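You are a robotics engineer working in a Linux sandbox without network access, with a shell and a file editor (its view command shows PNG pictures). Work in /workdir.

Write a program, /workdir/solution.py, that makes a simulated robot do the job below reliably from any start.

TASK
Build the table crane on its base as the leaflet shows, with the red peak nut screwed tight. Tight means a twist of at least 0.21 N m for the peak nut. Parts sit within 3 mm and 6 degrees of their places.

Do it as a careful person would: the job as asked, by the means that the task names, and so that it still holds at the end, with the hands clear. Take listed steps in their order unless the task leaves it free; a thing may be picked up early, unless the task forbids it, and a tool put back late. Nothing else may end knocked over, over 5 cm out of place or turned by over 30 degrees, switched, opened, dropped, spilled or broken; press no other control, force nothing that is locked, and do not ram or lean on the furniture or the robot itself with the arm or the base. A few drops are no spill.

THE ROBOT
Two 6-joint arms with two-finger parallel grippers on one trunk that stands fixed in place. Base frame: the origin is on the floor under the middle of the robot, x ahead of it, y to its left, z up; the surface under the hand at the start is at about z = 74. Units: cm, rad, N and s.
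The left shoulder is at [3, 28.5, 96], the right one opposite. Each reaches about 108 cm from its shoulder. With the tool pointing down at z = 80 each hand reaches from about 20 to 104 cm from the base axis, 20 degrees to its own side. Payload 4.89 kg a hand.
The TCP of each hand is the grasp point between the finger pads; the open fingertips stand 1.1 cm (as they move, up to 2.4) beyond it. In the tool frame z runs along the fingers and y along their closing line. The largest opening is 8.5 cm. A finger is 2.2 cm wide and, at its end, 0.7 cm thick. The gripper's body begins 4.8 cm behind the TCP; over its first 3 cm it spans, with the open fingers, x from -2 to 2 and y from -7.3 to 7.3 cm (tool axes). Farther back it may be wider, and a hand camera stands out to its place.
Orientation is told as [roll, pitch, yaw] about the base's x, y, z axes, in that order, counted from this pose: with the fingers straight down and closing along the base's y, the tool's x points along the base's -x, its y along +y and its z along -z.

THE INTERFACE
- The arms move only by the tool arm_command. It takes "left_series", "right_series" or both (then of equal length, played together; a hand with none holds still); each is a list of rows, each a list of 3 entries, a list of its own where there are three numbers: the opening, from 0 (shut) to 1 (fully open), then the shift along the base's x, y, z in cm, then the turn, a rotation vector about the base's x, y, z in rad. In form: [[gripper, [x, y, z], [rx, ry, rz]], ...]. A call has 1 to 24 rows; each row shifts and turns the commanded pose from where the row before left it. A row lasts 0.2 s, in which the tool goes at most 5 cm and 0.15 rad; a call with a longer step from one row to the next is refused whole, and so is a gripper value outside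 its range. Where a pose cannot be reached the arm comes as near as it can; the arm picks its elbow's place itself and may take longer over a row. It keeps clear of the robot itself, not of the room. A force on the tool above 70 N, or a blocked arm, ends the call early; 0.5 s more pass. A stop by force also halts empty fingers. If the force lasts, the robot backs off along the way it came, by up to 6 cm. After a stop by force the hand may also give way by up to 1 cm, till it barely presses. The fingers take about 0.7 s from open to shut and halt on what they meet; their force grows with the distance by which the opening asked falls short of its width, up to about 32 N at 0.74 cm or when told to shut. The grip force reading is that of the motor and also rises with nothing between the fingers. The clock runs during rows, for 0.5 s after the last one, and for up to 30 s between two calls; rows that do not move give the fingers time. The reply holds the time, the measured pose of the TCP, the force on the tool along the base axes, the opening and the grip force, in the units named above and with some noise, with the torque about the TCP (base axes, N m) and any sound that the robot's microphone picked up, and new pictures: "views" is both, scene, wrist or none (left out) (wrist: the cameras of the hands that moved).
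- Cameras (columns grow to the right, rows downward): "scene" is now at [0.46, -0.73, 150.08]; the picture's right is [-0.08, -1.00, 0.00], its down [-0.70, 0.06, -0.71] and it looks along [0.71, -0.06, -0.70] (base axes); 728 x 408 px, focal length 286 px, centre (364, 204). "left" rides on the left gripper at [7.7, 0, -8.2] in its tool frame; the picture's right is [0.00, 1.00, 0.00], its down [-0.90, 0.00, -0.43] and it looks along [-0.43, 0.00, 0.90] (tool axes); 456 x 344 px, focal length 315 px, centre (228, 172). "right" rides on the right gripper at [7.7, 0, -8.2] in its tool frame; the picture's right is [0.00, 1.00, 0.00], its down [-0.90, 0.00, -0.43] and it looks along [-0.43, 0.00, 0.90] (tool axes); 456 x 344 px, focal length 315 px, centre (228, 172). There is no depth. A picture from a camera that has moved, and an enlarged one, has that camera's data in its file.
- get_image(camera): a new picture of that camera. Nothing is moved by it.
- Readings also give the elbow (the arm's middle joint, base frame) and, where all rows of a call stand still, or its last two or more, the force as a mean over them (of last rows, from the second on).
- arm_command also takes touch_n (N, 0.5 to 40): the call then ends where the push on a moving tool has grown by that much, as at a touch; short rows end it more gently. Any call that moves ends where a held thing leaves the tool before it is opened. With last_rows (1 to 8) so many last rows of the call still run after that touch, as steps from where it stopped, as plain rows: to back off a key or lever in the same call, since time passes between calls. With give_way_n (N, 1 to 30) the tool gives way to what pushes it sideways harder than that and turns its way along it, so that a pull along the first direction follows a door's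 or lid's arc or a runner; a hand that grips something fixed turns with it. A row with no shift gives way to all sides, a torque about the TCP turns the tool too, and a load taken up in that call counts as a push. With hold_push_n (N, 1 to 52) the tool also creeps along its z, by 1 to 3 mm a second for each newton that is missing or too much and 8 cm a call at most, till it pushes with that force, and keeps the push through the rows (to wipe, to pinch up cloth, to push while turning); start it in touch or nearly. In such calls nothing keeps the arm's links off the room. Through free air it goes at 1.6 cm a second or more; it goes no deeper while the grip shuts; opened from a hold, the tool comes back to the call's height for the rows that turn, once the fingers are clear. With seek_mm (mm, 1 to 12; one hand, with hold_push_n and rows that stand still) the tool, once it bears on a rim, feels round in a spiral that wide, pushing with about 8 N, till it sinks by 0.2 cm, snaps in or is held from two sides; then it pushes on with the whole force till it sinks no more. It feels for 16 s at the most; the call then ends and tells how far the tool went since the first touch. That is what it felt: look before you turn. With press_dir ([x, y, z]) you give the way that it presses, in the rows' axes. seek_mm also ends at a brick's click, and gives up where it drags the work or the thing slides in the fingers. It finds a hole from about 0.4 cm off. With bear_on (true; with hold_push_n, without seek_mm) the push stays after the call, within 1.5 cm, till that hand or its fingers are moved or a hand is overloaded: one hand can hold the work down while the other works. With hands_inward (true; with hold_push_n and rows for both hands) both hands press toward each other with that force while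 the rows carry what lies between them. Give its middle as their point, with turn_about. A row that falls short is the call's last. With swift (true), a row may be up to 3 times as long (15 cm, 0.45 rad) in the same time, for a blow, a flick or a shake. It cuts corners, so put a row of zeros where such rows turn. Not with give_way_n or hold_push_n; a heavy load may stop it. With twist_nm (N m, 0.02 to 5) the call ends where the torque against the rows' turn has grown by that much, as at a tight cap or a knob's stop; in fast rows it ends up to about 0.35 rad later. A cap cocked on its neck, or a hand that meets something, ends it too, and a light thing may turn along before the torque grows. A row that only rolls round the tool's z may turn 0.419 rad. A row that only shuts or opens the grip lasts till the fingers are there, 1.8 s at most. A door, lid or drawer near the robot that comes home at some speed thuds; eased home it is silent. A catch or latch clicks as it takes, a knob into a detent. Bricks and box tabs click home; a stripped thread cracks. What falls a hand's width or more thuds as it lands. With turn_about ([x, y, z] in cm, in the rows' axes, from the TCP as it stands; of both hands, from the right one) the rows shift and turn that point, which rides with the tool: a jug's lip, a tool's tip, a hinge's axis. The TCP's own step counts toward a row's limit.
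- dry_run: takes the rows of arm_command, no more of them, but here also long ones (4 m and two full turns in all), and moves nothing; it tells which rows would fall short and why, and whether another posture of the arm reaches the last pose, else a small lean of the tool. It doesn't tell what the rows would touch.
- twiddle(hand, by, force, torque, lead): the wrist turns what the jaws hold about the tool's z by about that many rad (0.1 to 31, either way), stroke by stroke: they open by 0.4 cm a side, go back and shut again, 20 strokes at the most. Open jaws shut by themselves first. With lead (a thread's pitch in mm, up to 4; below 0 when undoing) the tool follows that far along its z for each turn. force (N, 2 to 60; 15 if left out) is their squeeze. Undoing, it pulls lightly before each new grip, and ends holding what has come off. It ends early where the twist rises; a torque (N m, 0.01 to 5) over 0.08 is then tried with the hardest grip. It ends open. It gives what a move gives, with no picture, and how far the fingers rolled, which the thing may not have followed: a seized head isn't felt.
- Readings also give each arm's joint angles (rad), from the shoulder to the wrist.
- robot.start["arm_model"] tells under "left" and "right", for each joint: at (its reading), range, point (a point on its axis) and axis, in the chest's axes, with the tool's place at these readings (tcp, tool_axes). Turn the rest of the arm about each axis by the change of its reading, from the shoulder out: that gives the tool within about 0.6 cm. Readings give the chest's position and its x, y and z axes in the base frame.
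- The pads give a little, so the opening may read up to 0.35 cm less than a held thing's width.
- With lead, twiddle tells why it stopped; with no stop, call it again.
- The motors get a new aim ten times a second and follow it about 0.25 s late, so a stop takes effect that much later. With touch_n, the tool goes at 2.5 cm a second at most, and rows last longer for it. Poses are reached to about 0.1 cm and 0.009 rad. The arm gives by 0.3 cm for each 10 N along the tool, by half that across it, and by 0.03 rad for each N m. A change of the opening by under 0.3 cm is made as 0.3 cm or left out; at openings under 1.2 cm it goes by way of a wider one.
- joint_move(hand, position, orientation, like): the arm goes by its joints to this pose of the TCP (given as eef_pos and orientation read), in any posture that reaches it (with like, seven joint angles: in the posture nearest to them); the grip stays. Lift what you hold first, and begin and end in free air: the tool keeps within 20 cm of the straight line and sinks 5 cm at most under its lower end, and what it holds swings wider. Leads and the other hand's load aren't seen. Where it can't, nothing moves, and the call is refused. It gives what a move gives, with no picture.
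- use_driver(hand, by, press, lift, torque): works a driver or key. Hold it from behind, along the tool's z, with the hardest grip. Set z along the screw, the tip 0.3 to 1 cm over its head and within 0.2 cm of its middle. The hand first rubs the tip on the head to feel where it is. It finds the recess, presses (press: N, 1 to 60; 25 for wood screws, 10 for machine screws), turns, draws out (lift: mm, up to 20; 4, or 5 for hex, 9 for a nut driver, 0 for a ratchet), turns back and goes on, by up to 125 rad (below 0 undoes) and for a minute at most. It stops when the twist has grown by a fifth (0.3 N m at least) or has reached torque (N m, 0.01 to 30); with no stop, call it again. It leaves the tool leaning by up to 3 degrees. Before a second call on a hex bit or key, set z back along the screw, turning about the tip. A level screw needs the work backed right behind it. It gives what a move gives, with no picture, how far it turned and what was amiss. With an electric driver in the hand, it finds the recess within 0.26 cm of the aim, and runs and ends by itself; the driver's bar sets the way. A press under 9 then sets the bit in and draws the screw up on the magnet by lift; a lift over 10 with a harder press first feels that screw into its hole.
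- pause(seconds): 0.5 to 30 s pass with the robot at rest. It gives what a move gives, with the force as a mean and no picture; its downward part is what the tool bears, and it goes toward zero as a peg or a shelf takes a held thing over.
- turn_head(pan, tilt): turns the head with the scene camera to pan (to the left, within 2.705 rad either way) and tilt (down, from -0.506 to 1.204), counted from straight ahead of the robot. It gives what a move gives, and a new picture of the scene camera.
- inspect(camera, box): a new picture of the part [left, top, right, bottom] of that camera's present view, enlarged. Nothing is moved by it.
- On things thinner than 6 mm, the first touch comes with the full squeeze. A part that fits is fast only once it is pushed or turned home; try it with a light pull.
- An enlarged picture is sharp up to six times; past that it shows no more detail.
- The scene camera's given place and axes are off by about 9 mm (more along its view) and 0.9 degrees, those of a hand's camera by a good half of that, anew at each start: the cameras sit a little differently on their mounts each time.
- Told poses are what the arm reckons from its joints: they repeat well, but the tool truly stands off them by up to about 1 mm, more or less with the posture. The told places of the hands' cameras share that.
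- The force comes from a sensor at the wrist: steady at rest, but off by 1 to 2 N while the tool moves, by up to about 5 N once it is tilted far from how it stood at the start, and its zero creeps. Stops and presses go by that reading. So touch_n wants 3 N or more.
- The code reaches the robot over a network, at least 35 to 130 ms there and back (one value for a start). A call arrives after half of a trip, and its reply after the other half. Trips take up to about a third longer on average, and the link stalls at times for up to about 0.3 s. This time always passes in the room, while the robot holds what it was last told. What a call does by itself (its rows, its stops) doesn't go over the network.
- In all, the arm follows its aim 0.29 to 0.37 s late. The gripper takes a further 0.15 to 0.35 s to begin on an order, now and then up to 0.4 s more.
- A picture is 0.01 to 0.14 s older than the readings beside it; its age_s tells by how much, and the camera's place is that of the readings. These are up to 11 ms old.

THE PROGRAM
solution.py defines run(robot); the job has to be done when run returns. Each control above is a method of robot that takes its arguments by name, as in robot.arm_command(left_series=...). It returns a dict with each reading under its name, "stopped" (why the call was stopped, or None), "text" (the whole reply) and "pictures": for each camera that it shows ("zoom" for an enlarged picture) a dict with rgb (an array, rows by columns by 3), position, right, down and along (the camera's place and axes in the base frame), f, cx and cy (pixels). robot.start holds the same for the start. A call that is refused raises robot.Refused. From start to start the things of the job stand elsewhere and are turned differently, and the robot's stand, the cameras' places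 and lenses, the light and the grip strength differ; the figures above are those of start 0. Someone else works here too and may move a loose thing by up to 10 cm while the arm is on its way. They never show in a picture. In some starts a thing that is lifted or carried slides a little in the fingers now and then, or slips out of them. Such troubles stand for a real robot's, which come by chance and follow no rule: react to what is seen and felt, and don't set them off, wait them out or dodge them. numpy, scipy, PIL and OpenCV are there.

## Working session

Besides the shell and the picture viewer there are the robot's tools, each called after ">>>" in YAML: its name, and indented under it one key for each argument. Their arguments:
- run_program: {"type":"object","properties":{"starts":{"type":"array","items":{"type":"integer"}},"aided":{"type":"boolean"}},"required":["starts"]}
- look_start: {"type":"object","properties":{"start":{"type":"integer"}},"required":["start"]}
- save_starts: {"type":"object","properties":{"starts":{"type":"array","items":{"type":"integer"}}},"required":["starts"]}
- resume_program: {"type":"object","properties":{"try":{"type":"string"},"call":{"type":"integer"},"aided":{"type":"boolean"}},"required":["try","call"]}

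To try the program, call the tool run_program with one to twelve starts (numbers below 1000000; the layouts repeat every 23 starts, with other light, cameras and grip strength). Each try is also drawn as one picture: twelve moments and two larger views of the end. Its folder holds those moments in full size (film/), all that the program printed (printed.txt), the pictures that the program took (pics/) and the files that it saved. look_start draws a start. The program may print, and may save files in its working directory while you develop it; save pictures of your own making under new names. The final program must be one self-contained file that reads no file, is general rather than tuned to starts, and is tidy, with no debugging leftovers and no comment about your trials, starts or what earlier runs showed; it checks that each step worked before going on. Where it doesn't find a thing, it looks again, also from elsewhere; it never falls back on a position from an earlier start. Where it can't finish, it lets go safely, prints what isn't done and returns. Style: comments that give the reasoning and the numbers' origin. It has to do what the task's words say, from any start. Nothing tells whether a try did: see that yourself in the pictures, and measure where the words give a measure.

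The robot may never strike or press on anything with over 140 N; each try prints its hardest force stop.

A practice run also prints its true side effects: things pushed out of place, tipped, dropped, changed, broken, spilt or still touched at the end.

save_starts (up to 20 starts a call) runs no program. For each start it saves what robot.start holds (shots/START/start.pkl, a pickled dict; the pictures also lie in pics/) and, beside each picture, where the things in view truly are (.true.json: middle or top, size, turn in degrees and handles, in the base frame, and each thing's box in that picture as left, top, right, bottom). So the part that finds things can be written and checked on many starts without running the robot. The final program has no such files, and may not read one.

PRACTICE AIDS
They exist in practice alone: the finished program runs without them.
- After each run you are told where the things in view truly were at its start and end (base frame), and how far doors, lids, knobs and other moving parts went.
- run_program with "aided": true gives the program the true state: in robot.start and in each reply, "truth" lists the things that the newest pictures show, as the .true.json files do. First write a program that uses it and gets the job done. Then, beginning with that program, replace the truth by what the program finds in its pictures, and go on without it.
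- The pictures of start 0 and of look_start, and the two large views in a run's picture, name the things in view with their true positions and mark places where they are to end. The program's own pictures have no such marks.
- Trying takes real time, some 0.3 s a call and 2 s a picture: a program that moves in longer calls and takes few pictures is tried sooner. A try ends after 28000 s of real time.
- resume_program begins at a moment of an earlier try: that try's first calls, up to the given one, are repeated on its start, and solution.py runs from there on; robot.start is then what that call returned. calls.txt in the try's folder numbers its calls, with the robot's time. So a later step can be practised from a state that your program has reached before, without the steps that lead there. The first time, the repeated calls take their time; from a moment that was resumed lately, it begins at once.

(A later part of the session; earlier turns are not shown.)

View /workdir/runs/003_start0/leaf.png

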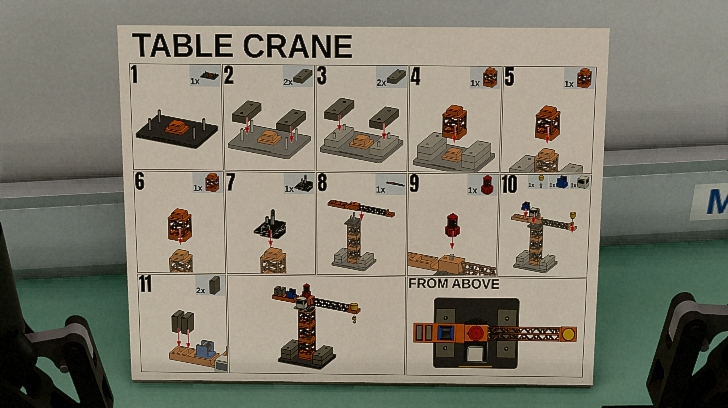

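View /workdir/runs/003_start0/film.png

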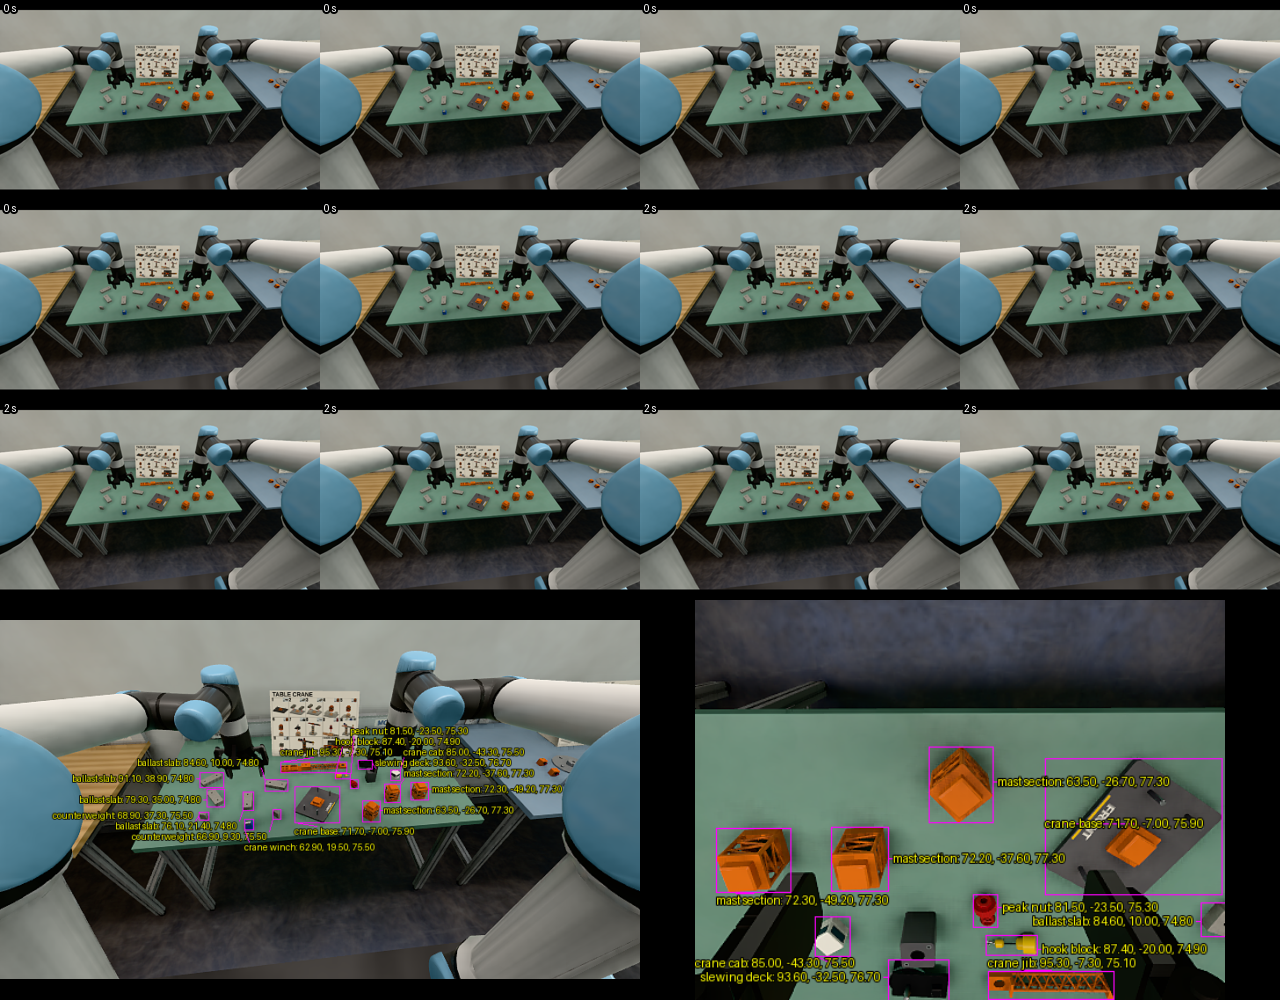

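View /workdir/runs/003_start0/mid.png

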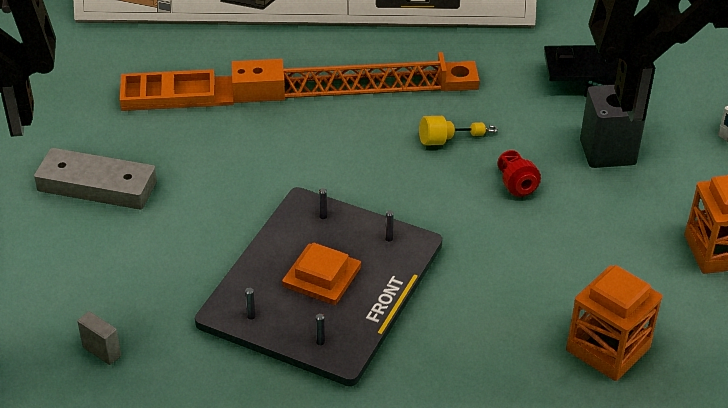

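View /workdir/runs/003_start0/rt.png

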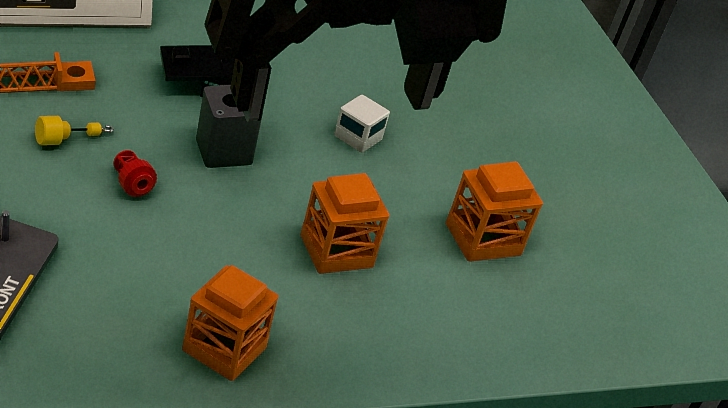

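View /workdir/runs/003_start0/leaf1.png

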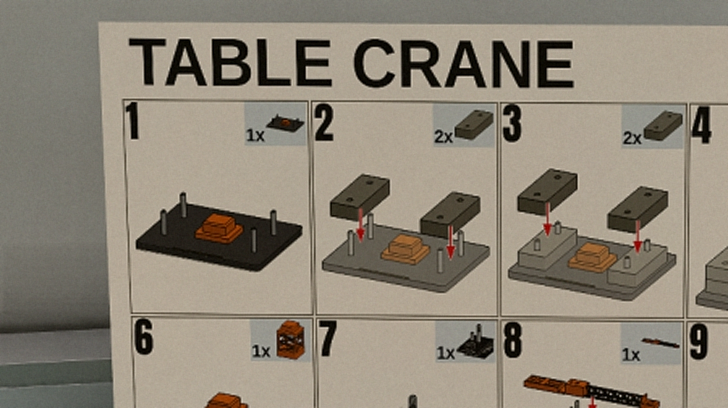

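View /workdir/runs/003_start0/leaf2.png

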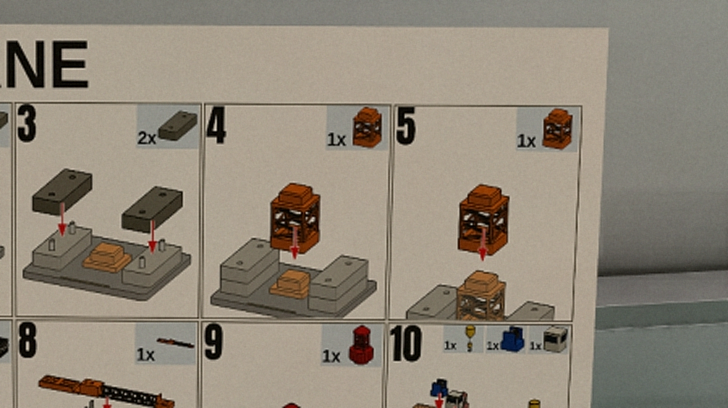

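View /workdir/runs/003_start0/leaf3.png

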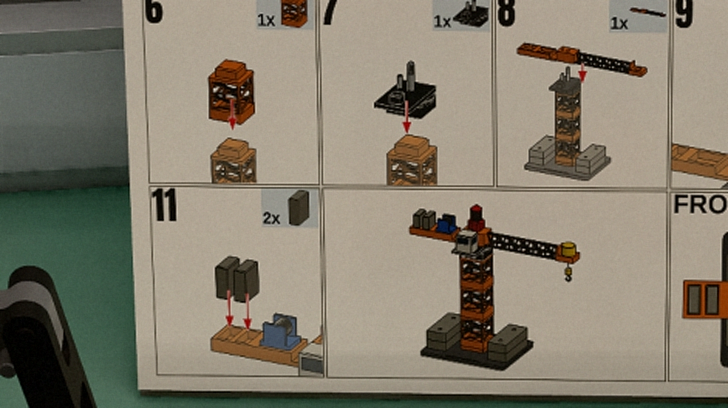

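View /workdir/runs/003_start0/leaf4.png

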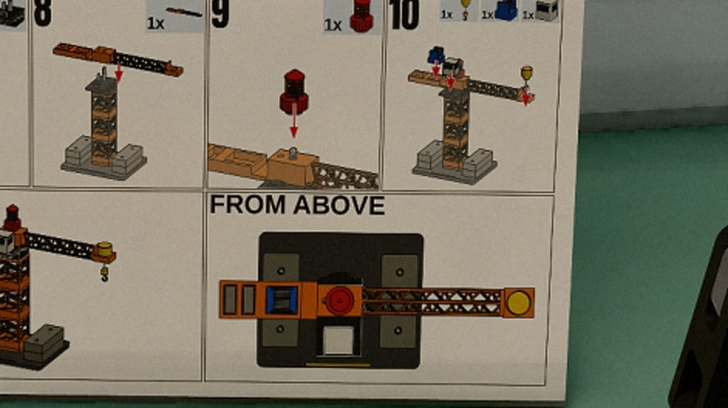

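View /workdir/runs/003_start0/lt.png

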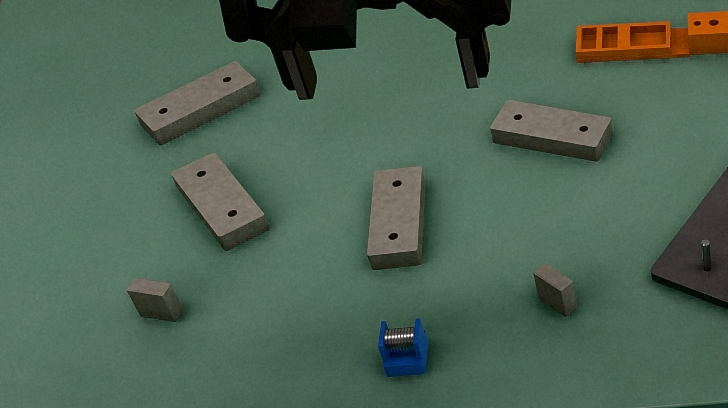

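```bash
cd /workdir; cat > tr.py <<'E'
import json,glob,sys
for s in range(23):
    things={}
    try:
        allt=[]
        for c in ['scene','left','right']:
            for t in json.load(open(f'shots/{s}/pics/000_{c}.true.json'))['things']:
                k=(t['name'],tuple(t['centre']))
                things[k]=t
    except FileNotFoundError: continue
    print('---',s,len(things))
    for k,t in sorted(things.items()):
        print('  %-14s'%t['name'],t['centre'],t['size'],t['yaw'],t['tilt'],t['foot_top_z'], {a:b for a,b in t.items() if a not in('name','centre','size','yaw','tilt','foot_top_z','box')} or '')
E
python3 tr.py | head -120
```

```text
--- 0 16
  ballast slab   [76.1, 21.4, 74.8] [3.6, 9.0, 1.6] -87.0 0 [74.0, 75.6] 
  ballast slab   [79.3, 35.0, 74.8] [3.6, 9.0, 1.6] -56.0 0 [74.0, 75.6] 
  ballast slab   [84.6, 10.0, 74.8] [3.6, 9.0, 1.6] 160.0 0 [74.0, 75.6] 
  ballast slab   [91.1, 38.9, 74.8] [3.6, 9.0, 1.6] -142.0 0 [74.0, 75.6] 
  counterweight  [66.9, 9.3, 75.5] [1.2, 2.8, 3.0] -44.0 0 [74.0, 77.0] 
  counterweight  [68.9, 37.3, 75.5] [1.2, 2.8, 3.0] 163.0 0 [74.0, 77.0] 
  crane base     [71.7, -7.0, 75.9] [16.0, 13.0, 3.8] -32.0 0 [74.0, 77.8] 
  crane cab      [85.0, -43.3, 75.5] [3.0, 2.8, 3.0] -146.0 0 [74.0, 77.0] 
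  crane jib      [95.3, -7.3, 75.1] [30.8, 3.6, 2.2] -91.0 0 [74.0, 76.2] 
  crane winch    [62.9, 19.5, 75.5] [3.0, 2.6, 3.0] -180.0 0 [74.0, 77.0] 
  hook block     [87.4, -20.0, 74.9] [2.4, 2.4, 6.6] -170.0 80 [72.9, 76.8] 
  mast section   [63.5, -26.7, 77.3] [4.4, 4.4, 6.6] 41.0 0 [74.0, 80.6] 
  mast section   [72.2, -37.6, 77.3] [4.4, 4.4, 6.6] 93.0 0 [74.0, 80.6] 
  mast section   [72.3, -49.2, 77.3] [4.4, 4.4, 6.6] 93.0 0 [74.0, 80.6] 
  peak nut       [81.5, -23.5, 75.3] [2.8, 2.8, 4.4] 10.0 100 [73.5, 77.0] 
  slewing deck   [93.6, -32.5, 76.7] [5.4, 8.1, 5.5] 175.0 0 [74.0, 79.5] 
--- 1 16
  ballast slab   [63.9, 21.6, 74.8] [3.6, 9.0, 1.6] 157.0 0 [74.0, 75.6] 
  ballast slab   [64.0, 34.2, 74.8] [3.6, 9.0, 1.6] -38.0 0 [74.0, 75.6] 
  ballast slab   [67.2, -19.8, 74.8] [3.6, 9.0, 1.6] 77.0 0 [74.0, 75.6] 
  ballast slab   [73.8, 12.8, 74.8] [3.6, 9.0, 1.6] -109.0 0 [74.0, 75.6] 
  counterweight  [86.0, 16.3, 75.5] [1.2, 2.8, 3.0] -92.0 0 [74.0, 77.0] 
  counterweight  [88.7, 6.1, 75.5] [1.2, 2.8, 3.0] 165.0 0 [74.0, 77.0] 
  crane base     [82.5, -6.6, 75.9] [16.0, 13.0, 3.8] -79.0 0 [74.0, 77.8] 
  crane cab      [87.5, -30.5, 75.5] [3.0, 2.8, 3.0] -102.0 0 [74.0, 77.0] 
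  crane jib      [96.8, -8.1, 75.1] [30.8, 3.6, 2.2] 94.0 0 [74.0, 76.2] 
  crane winch    [79.8, 20.2, 75.5] [3.0, 2.6, 3.0] 71.0 0 [74.0, 77.0] 
  hook block     [88.7, -23.9, 74.9] [2.4, 2.4, 6.6] -127.0 80 [72.9, 76.8] 
  mast section   [65.8, -33.4, 77.3] [4.4, 4.4, 6.6] 51.0 0 [74.0, 80.6] 
  mast section   [75.9, -46.2, 77.3] [4.4, 4.4, 6.6] -88.0 0 [74.0, 80.6] 
  mast section   [87.6, -47.7, 77.3] [4.4, 4.4, 6.6] 172.0 0 [74.0, 80.6] 
  peak nut       [76.8, -29.3, 75.3] [2.8, 2.8, 4.4] 114.0 100 [73.5, 77.0] 
  slewing deck   [63.2, -3.9, 76.7] [5.4, 8.1, 5.5] 156.0 0 [74.0, 79.5] 
--- 2 16
  ballast slab   [63.8, -13.0, 74.8] [3.6, 9.0, 1.6] -26.0 0 [74.0, 75.6] 
  ballast slab   [67.1, -2.7, 74.8] [3.6, 9.0, 1.6] 66.0 0 [74.0, 75.6] 
  ballast slab   [80.9, 28.6, 74.8] [3.6, 9.0, 1.6] 4.0 0 [74.0, 75.6] 
  ballast slab   [83.3, 14.9, 74.8] [3.6, 9.0, 1.6] 164.0 0 [74.0, 75.6] 
  counterweight  [93.7, 16.8, 75.5] [1.2, 2.8, 3.0] -78.0 0 [74.0, 77.0] 
  counterweight  [100.0, 16.2, 75.5] [1.2, 2.8, 3.0] -132.0 0 [74.0, 77.0] 
  crane base     [81.1, -1.2, 75.9] [16.0, 13.0, 3.8] -82.0 0 [74.0, 77.8] 
  crane cab      [87.1, -25.3, 75.5] [3.0, 2.8, 3.0] -66.0 0 [74.0, 77.0] 
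  crane jib      [92.8, -7.4, 75.1] [30.8, 3.6, 2.2] -92.0 0 [74.0, 76.2] 
  crane winch    [74.4, 15.4, 75.5] [3.0, 2.6, 3.0] 63.0 0 [74.0, 77.0] 
  hook block     [91.6, -41.2, 74.9] [2.4, 2.4, 6.6] 170.0 80 [72.9, 76.8] 
  mast section   [67.6, -26.8, 77.3] [4.4, 4.4, 6.6] 164.0 0 [74.0, 80.6] 
  mast section   [76.6, -29.2, 77.3] [4.4, 4.4, 6.6] 31.0 0 [74.0, 80.6] 
  mast section   [78.4, -36.7, 77.3] [4.4, 4.4, 6.6] 9.0 0 [74.0, 80.6] 
  peak nut       [65.9, -36.0, 75.3] [2.8, 2.8, 4.4] -36.0 100 [73.5, 77.0] 
  slewing deck   [82.0, -16.5, 76.7] [5.4, 8.1, 5.5] 9.0 0 [74.0, 79.5] 
--- 3 16
  ballast slab   [64.8, 30.0, 74.8] [3.6, 9.0, 1.6] -73.0 0 [74.0, 75.6] 
  ballast slab   [65.0, 21.8, 74.8] [3.6, 9.0, 1.6] -86.0 0 [74.0, 75.6] 
  ballast slab   [74.1, 12.3, 74.8] [3.6, 9.0, 1.6] 173.0 0 [74.0, 75.6] 
  ballast slab   [80.0, 27.5, 74.8] [3.6, 9.0, 1.6] 68.0 0 [74.0, 75.6] 
  counterweight  [83.0, 12.6, 75.5] [1.2, 2.8, 3.0] -44.0 0 [74.0, 77.0] 
  counterweight  [94.9, 32.9, 75.5] [1.2, 2.8, 3.0] 131.0 0 [74.0, 77.0] 
  crane base     [82.6, -3.9, 75.9] [16.0, 13.0, 3.8] -83.0 0 [74.0, 77.8] 
  crane cab      [85.9, -19.1, 75.5] [3.0, 2.8, 3.0] 130.0 0 [74.0, 77.0] 
  crane jib      [98.3, 10.4, 75.1] [30.8, 3.6, 2.2] 91.0 0 [74.0, 76.2] 
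  crane winch    [89.4, 28.1, 75.5] [3.0, 2.6, 3.0] 40.0 0 [74.0, 77.0] 
  hook block     [68.0, 2.3, 74.9] [2.4, 2.4, 6.6] -2.0 80 [72.9, 76.8] 
  mast section   [74.4, -39.4, 77.3] [4.4, 4.4, 6.6] -142.0 0 [74.0, 80.6] 
  mast section   [84.1, -40.3, 77.3] [4.4, 4.4, 6.6] -36.0 0 [74.0, 80.6] 
  mast section   [93.5, -19.0, 77.3] [4.4, 4.4, 6.6] 95.0 0 [74.0, 80.6] 
  peak nut       [66.7, -36.6, 75.3] [2.8, 2.8, 4.4] 25.0 100 [73.5, 77.0] 
  slewing deck   [71.1, -24.3, 76.7] [5.4, 8.1, 5.5] 141.0 0 [74.0, 79.5] 
--- 4 16
  ballast slab   [67.5, 37.4, 74.8] [3.6, 9.0, 1.6] 25.0 0 [74.0, 75.6] 
  ballast slab   [71.7, 21.6, 74.8] [3.6, 9.0, 1.6] -111.0 0 [74.0, 75.6] 
  ballast slab   [80.1, 32.9, 74.8] [3.6, 9.0, 1.6] 172.0 0 [74.0, 75.6] 
  ballast slab   [83.1, 15.3, 74.8] [3.6, 9.0, 1.6] -163.0 0 [74.0, 75.6] 
  counterweight  [72.0, 9.6, 75.5] [1.2, 2.8, 3.0] 44.0 0 [74.0, 77.0] 
  counterweight  [75.9, 7.5, 75.5] [1.2, 2.8, 3.0] -18.0 0 [74.0, 77.0] 
  crane base     [77.2, -6.6, 75.9] [16.0, 13.0, 3.8] -28.0 0 [74.0, 77.8] 
  crane cab      [89.8, -19.4, 75.5] [3.0, 2.8, 3.0] -75.0 0 [74.0, 77.0] 
  crane jib      [94.6, 0.8, 75.1] [30.8, 3.6, 2.2] -103.0 0 [74.0, 76.2] 
  crane winch    [61.9, 11.6, 75.5] [3.0, 2.6, 3.0] 21.0 0 [74.0, 77.0] 
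  hook block     [67.6, -20.7, 74.9] [2.4, 2.4, 6.6] -1.0 80 [72.9, 76.8] 
  mast section   [61.8, -18.6, 77.3] [4.4, 4.4, 6.6] -110.0 0 [74.0, 80.6] 
  mast section   [62.4, -5.4, 77.3] [4.4, 4.4, 6.6] -78.0 0 [74.0, 80.6] 
  mast section   [66.3, -37.7, 77.3] [4.4, 4.4, 6.6] 123.0 0 [74.0, 80.6] 
  peak nut       [84.2, -39.1, 75.3] [2.8, 2.8, 4.4] -174.0 100 [73.5, 77.0] 
  slewing deck   [76.3, -25.9, 76.7] [5.4, 8.1, 5.5] 167.0 0 [74.0, 79.5] 
--- 5 16
  ballast slab   [67.6, 15.8, 74.8] [3.6, 9.0, 1.6] 169.0 0 [74.0, 75.6] 
  ballast slab   [68.4, 41.6, 74.8] [3.6, 9.0, 1.6] 59.0 0 [74.0, 75.6] 
  ballast slab   [77.4, 25.1, 74.8] [3.6, 9.0, 1.6] -168.0 0 [74.0, 75.6] 
  ballast slab   [79.3, 15.0, 74.8] [3.6, 9.0, 1.6] 85.0 0 [74.0, 75.6] 
  counterweight  [65.9, 26.3, 75.5] [1.2, 2.8, 3.0] -154.0 0 [74.0, 77.0] 
  counterweight  [101.1, 38.2, 75.5] [1.2, 2.8, 3.0] 29.0 0 [74.0, 77.0] 
  crane base     [65.9, -2.3, 75.9] [16.0, 13.0, 3.8] -88.0 0 [74.0, 77.8] 
  crane cab      [78.0, -8.7, 75.5] [3.0, 2.8, 3.0] -50.0 0 [74.0, 77.0] 
  crane jib      [93.9, 18.7, 75.1] [30.8, 3.6, 2.2] 86.0 0 [74.0, 76.2] 
  crane winch    [59.6, 43.1, 75.5] [3.0, 2.6, 3.0] -136.0 0 [74.0, 77.0] 
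  hook block     [83.4, -18.8, 74.9] [2.4, 2.4, 6.6] 82.0 80 [72.9, 76.8] 
  mast section   [66.1, -39.0, 77.3] [4.4, 4.4, 6.6] 97.0 0 [74.0, 80.6] 
  mast section   [93.6, -26.1, 77.3] [4.4, 4.4, 6.6] 110.0 0 [74.0, 80.6] 
  mast section   [102.1, -24.1, 77.3] [4.4, 4.4, 6.6] 107.0 0 [74.0, 80.6] 
  peak nut       [81.5, 1.2, 75.3] [2.8, 2.8, 4.4] 44.0 100 [73.5, 77.0] 
  slewing deck   [92.8, -12.4, 76.7] [5.4, 8.1, 5.5] -157.0 0 [74.0, 79.5] 
--- 6 16
  ballast slab   [66.6, 45.0, 74.8] [3.6, 9.0, 1.6] -157.0 0 [74.0, 75.6] 
  ballast slab   [77.7, 34.4, 74.8] [3.6, 9.0, 1.6] 7.0 0 [74.0, 75.6] 
  ballast slab   [81.7, 18.4, 74.8] [3.6, 9.0, 1.6] -61.0 0 [74.0, 75.6] 
  ballast slab   [100.4, 30.6, 74.8] [3.6, 9.0, 1.6] 97.0 0 [74.0, 75.6] 
  counterweight  [62.8, 25.3, 75.5] [1.2, 2.8, 3.0] -120.0 0 [74.0, 77.0] 
  counterweight  [87.3, 26.7, 75.5] [1.2, 2.8, 3.0] -50.0 0 [74.0, 77.0] 
  crane base     [73.3, 3.8, 75.9] [16.0, 13.0, 3.8] -180.0 0 [74.0, 77.8] 
  crane cab      [63.7, -35.8, 75.5] [3.0, 2.8, 3.0] 3.0 0 [74.0, 77.0] 
  crane jib      [92.3, -0.5, 75.1] [30.8, 3.6, 2.2] -91.0 0 [74.0, 76.2] 
  crane winch    [90.5, 20.6, 75.5] [3.0, 2.6, 3.0] 121.0 0 [74.0, 77.0] 
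  hook block     [76.3, -15.0, 74.9] [2.4, 2.4, 6.6] -154.0 80 [72.9, 76.8] 
  mast section   [67.8, -8.7, 77.3] [4.4, 4.4, 6.6] 171.0 0 [74.0, 80.6] 
  mast section   [78.0, -37.2, 77.3] [4.4, 4.4, 6.6] -60.0 0 [74.0, 80.6] 
  mast section   [98.0, -30.9, 77.3] [4.4, 4.4, 6.6] 86.0 0 [74.0, 80.6] 
  peak nut       [86.0, 3.5, 75.3] [2.8, 2.8, 4.4] 83.0 100 [73.5, 77.0] 
  slewing deck   [76.1, -26.2, 76.7] [5.4, 8.1, 5.5] 110.0 0 [74.0, 79.5] 
--- 7 16
```

```bash
cd /workdir; python3 - <<'E'
from PIL import Image
import pickle
for g in range(2):
    W=Image.new('RGB',(2*800,5*400))
    for i in range(10):
        s=g*10+i
        d=pickle.load(open(f'shots/{s}/start.pkl','rb'))
        im=Image.fromarray(d['pictures']['scene']['rgb']).crop((164,60,564,260)).resize((800,400),Image.LANCZOS)
        W.paste(im,((i%2)*800,(i//2)*400))
        print(s,d['left_eef_pos'],d['right_eef_pos'],d['head pan, tilt'],d['chest position'],d['pictures']['scene']['position'],d['pictures']['scene']['f'],d['pictures']['left']['f'],d['pictures']['right']['f'])
    W.save(f'pics/sheet{g}.png')
E
python3 tr.py | grep -E "base|jib"; python3 tr.py | awk '{print $1,$2}' | sort | uniq -c | sort -rn | head -14
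```

```text
0 [62.79, 15.39, 99.55] [56.99, -27.28, 102.4] [-0.08, 0.777] [0.01, 0.01, 96.01] [  0.46  -0.73 150.08] 285.5 314.6 314.6
1 [54.86, 11.54, 105.83] [58.45, -37.02, 103.95] [-0.024, 0.775] [-0.01, 0.0, 96.0] [  0.49  -0.21 150.1 ] 316.5 314.6 314.6
2 [54.86, 11.74, 105.83] [51.03, -23.16, 108.7] [-0.038, 0.752] [0.01, 0.01, 96.0] [  0.6   -0.36 150.3 ] 282.4 314.6 314.6
3 [53.7, 16.06, 103.58] [56.56, -30.71, 107.99] [-0.054, 0.782] [0.0, 0.0, 96.01] [  0.44  -0.48 150.03] 296.7 314.6 314.6
4 [61.41, 20.77, 107.39] [68.85, -40.15, 99.64] [-0.009, 0.77] [0.02, 0.0, 95.99] [ 5.2000e-01 -8.0000e-02  1.5013e+02] 292.5 314.6 314.6
5 [69.19, 37.01, 106.25] [64.77, -18.91, 106.96] [-0.03, 0.784] [0.01, -0.01, 96.0] [  0.44  -0.27 150.01] 324.3 314.6 314.6
6 [63.04, 26.18, 98.97] [66.4, -27.63, 102.85] [0.087, 0.796] [-0.0, 0.01, 96.0] [  0.34   0.78 149.91] 329.3 314.6 314.6
7 [58.8, 21.42, 99.11] [55.09, -24.43, 104.89] [-0.192, 0.778] [-0.0, -0.01, 96.0] [  0.31  -1.74 150.07] 319.9 314.6 314.6
8 [60.29, 26.93, 102.34] [56.84, -19.69, 105.57] [0.136, 0.784] [-0.0, -0.01, 96.02] [  0.36   1.22 150.01] 299.5 314.6 314.6
9 [51.17, 22.93, 106.14] [60.91, -31.55, 107.84] [-0.019, 0.747] [0.0, 0.0, 96.01] [  0.63  -0.17 150.35] 270.2 314.6 314.6
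10 [70.33, 26.66, 99.05] [58.13, -21.9, 105.61] [0.086, 0.754] [-0.0, 0.01, 96.01] [  0.57   0.79 150.28] 291.2 314.6 314.6
11 [60.79, 21.52, 98.6] [67.69, -29.08, 99.32] [-0.056, 0.798] [-0.0, -0.0, 96.0] [  0.35  -0.5  149.89] 253.3 314.6 314.6
12 [67.64, 30.95, 105.38] [55.62, -27.71, 102.1] [-0.019, 0.78] [0.01, -0.0, 96.02] [  0.46  -0.17 150.05] 329.3 314.6 314.6
13 [61.75, 27.45, 103.62] [48.76, -27.61, 107.58] [-0.127, 0.822] [0.02, -0.0, 95.99] [  0.16  -1.12 149.67] 248.2 314.6 314.6
14 [61.4, 23.49, 100.5] [72.63, -31.27, 99.53] [0.12, 0.766] [-0.0, 0.01, 95.98] [  0.48   1.1  150.17] 310.9 314.6 314.6
15 [69.92, 34.58, 103.4] [62.85, -27.97, 107.86] [-0.024, 0.787] [0.01, 0.01, 96.01] [  0.41  -0.21 149.98] 249.1 314.6 314.6
16 [54.06, 14.99, 104.57] [60.08, -28.13, 98.58] [0.045, 0.768] [-0.01, 0.01, 95.98] [  0.52   0.41 150.16] 254.2 314.6 314.6
17 [58.74, 16.11, 105.54] [53.82, -28.04, 107.66] [-0.035, 0.766] [-0.01, 0.0, 95.99] [  0.53  -0.33 150.17] 251.1 314.6 314.6
18 [59.04, 15.72, 107.41] [64.07, -44.21, 106.54] [0.016, 0.813] [-0.0, 0.0, 95.99] [2.8000e-01 1.4000e-01 1.4975e+02] 271.6 314.6 314.6
19 [52.63, 19.35, 101.29] [57.51, -23.96, 107.26] [0.028, 0.78] [0.0, 0.01, 96.01] [  0.46   0.26 150.05] 303.9 314.6 314.6
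  crane base     [71.7, -7.0, 75.9] [16.0, 13.0, 3.8] -32.0 0 [74.0, 77.8] 
  crane jib      [95.3, -7.3, 75.1] [30.8, 3.6, 2.2] -91.0 0 [74.0, 76.2] 
  crane base     [82.5, -6.6, 75.9] [16.0, 13.0, 3.8] -79.0 0 [74.0, 77.8] 
  crane jib      [96.8, -8.1, 75.1] [30.8, 3.6, 2.2] 94.0 0 [74.0, 76.2] 
  crane base     [81.1, -1.2, 75.9] [16.0, 13.0, 3.8] -82.0 0 [74.0, 77.8] 
  crane jib      [92.8, -7.4, 75.1] [30.8, 3.6, 2.2] -92.0 0 [74.0, 76.2] 
  crane base     [82.6, -3.9, 75.9] [16.0, 13.0, 3.8] -83.0 0 [74.0, 77.8] 
  crane jib      [98.3, 10.4, 75.1] [30.8, 3.6, 2.2] 91.0 0 [74.0, 76.2] 
  crane base     [77.2, -6.6, 75.9] [16.0, 13.0, 3.8] -28.0 0 [74.0, 77.8] 
  crane jib      [94.6, 0.8, 75.1] [30.8, 3.6, 2.2] -103.0 0 [74.0, 76.2] 
  crane base     [65.9, -2.3, 75.9] [16.0, 13.0, 3.8] -88.0 0 [74.0, 77.8] 
  crane jib      [93.9, 18.7, 75.1] [30.8, 3.6, 2.2] 86.0 0 [74.0, 76.2] 
  crane base     [73.3, 3.8, 75.9] [16.0, 13.0, 3.8] -180.0 0 [74.0, 77.8] 
  crane jib      [92.3, -0.5, 75.1] [30.8, 3.6, 2.2] -91.0 0 [74.0, 76.2] 
  crane base     [78.5, -7.5, 75.9] [16.0, 13.0, 3.8] -90.0 0 [74.0, 77.8] 
  crane jib      [93.0, -5.9, 75.1] [30.8, 3.6, 2.2] 94.0 0 [74.0, 76.2] 
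  crane base     [80.7, 4.0, 75.9] [16.0, 13.0, 3.8] -178.0 0 [74.0, 77.8] 
  crane jib      [93.1, 12.8, 75.1] [30.8, 3.6, 2.2] -91.0 0 [74.0, 76.2] 
  crane base     [71.0, 4.7, 75.9] [16.0, 13.0, 3.8] 107.0 0 [74.0, 77.8] 
  crane jib      [96.3, 0.8, 75.1] [30.8, 3.6, 2.2] -86.0 0 [74.0, 76.2] 
  crane base     [89.0, 5.7, 75.9] [16.0, 13.0, 3.8] -175.0 0 [74.0, 77.8] 
  crane jib      [101.5, -20.8, 75.1] [30.8, 3.6, 2.2] 92.0 0 [74.0, 76.2] 
  crane base     [77.7, -3.0, 75.9] [16.0, 13.0, 3.8] -96.0 0 [74.0, 77.8] 
  crane jib      [91.9, -8.0, 75.1] [30.8, 3.6, 2.2] -104.0 0 [74.0, 76.2] 
  crane base     [76.8, 4.2, 75.9] [16.0, 13.0, 3.8] -87.0 0 [74.0, 77.8] 
  crane jib      [90.9, 9.7, 75.1] [30.8, 3.6, 2.2] 95.0 0 [74.0, 76.2] 
  crane base     [75.8, -5.2, 75.9] [16.0, 13.0, 3.8] 178.0 0 [74.0, 77.8] 
  crane jib      [94.4, 5.2, 75.1] [30.8, 3.6, 2.2] -77.0 0 [74.0, 76.2] 
  crane base     [79.9, 10.7, 75.9] [16.0, 13.0, 3.8] 178.0 0 [74.0, 77.8] 
  crane jib      [99.1, 8.0, 75.1] [30.8, 3.6, 2.2] 93.0 0 [74.0, 76.2] 
  crane base     [79.2, 4.8, 75.9] [16.0, 13.0, 3.8] -83.0 0 [74.0, 77.8] 
  crane jib      [94.6, 1.5, 75.1] [30.8, 3.6, 2.2] -74.0 0 [74.0, 76.2] 
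  crane base     [76.3, 1.5, 75.9] [16.0, 13.0, 3.8] 7.0 0 [74.0, 77.8] 
  crane jib      [92.0, -23.4, 75.1] [30.8, 3.6, 2.2] -91.0 0 [74.0, 76.2] 
  crane base     [69.5, -9.5, 75.9] [16.0, 13.0, 3.8] 0.0 0 [74.0, 77.8] 
  crane jib      [94.1, -12.4, 75.1] [30.8, 3.6, 2.2] -90.0 0 [74.0, 76.2] 
  crane base     [80.2, -12.9, 75.9] [16.0, 13.0, 3.8] -85.0 0 [74.0, 77.8] 
  crane jib      [91.3, -14.9, 75.1] [30.8, 3.6, 2.2] -90.0 0 [74.0, 76.2] 
  crane base     [78.2, -4.3, 75.9] [16.0, 13.0, 3.8] -92.0 0 [74.0, 77.8] 
  crane jib      [93.9, -12.2, 75.1] [30.8, 3.6, 2.2] -90.0 0 [74.0, 76.2] 
     80 ballast slab
     60 mast section
     20 slewing deck
     20 peak nut
     20 hook block
     20 crane winch
     20 crane jib
     20 crane cab
     20 crane base
      2 counterweight [73.4,
      2 counterweight [63.0,
      2 counterweight [100.0,
      1 counterweight [94.9,
      1 counterweight [94.2,
```

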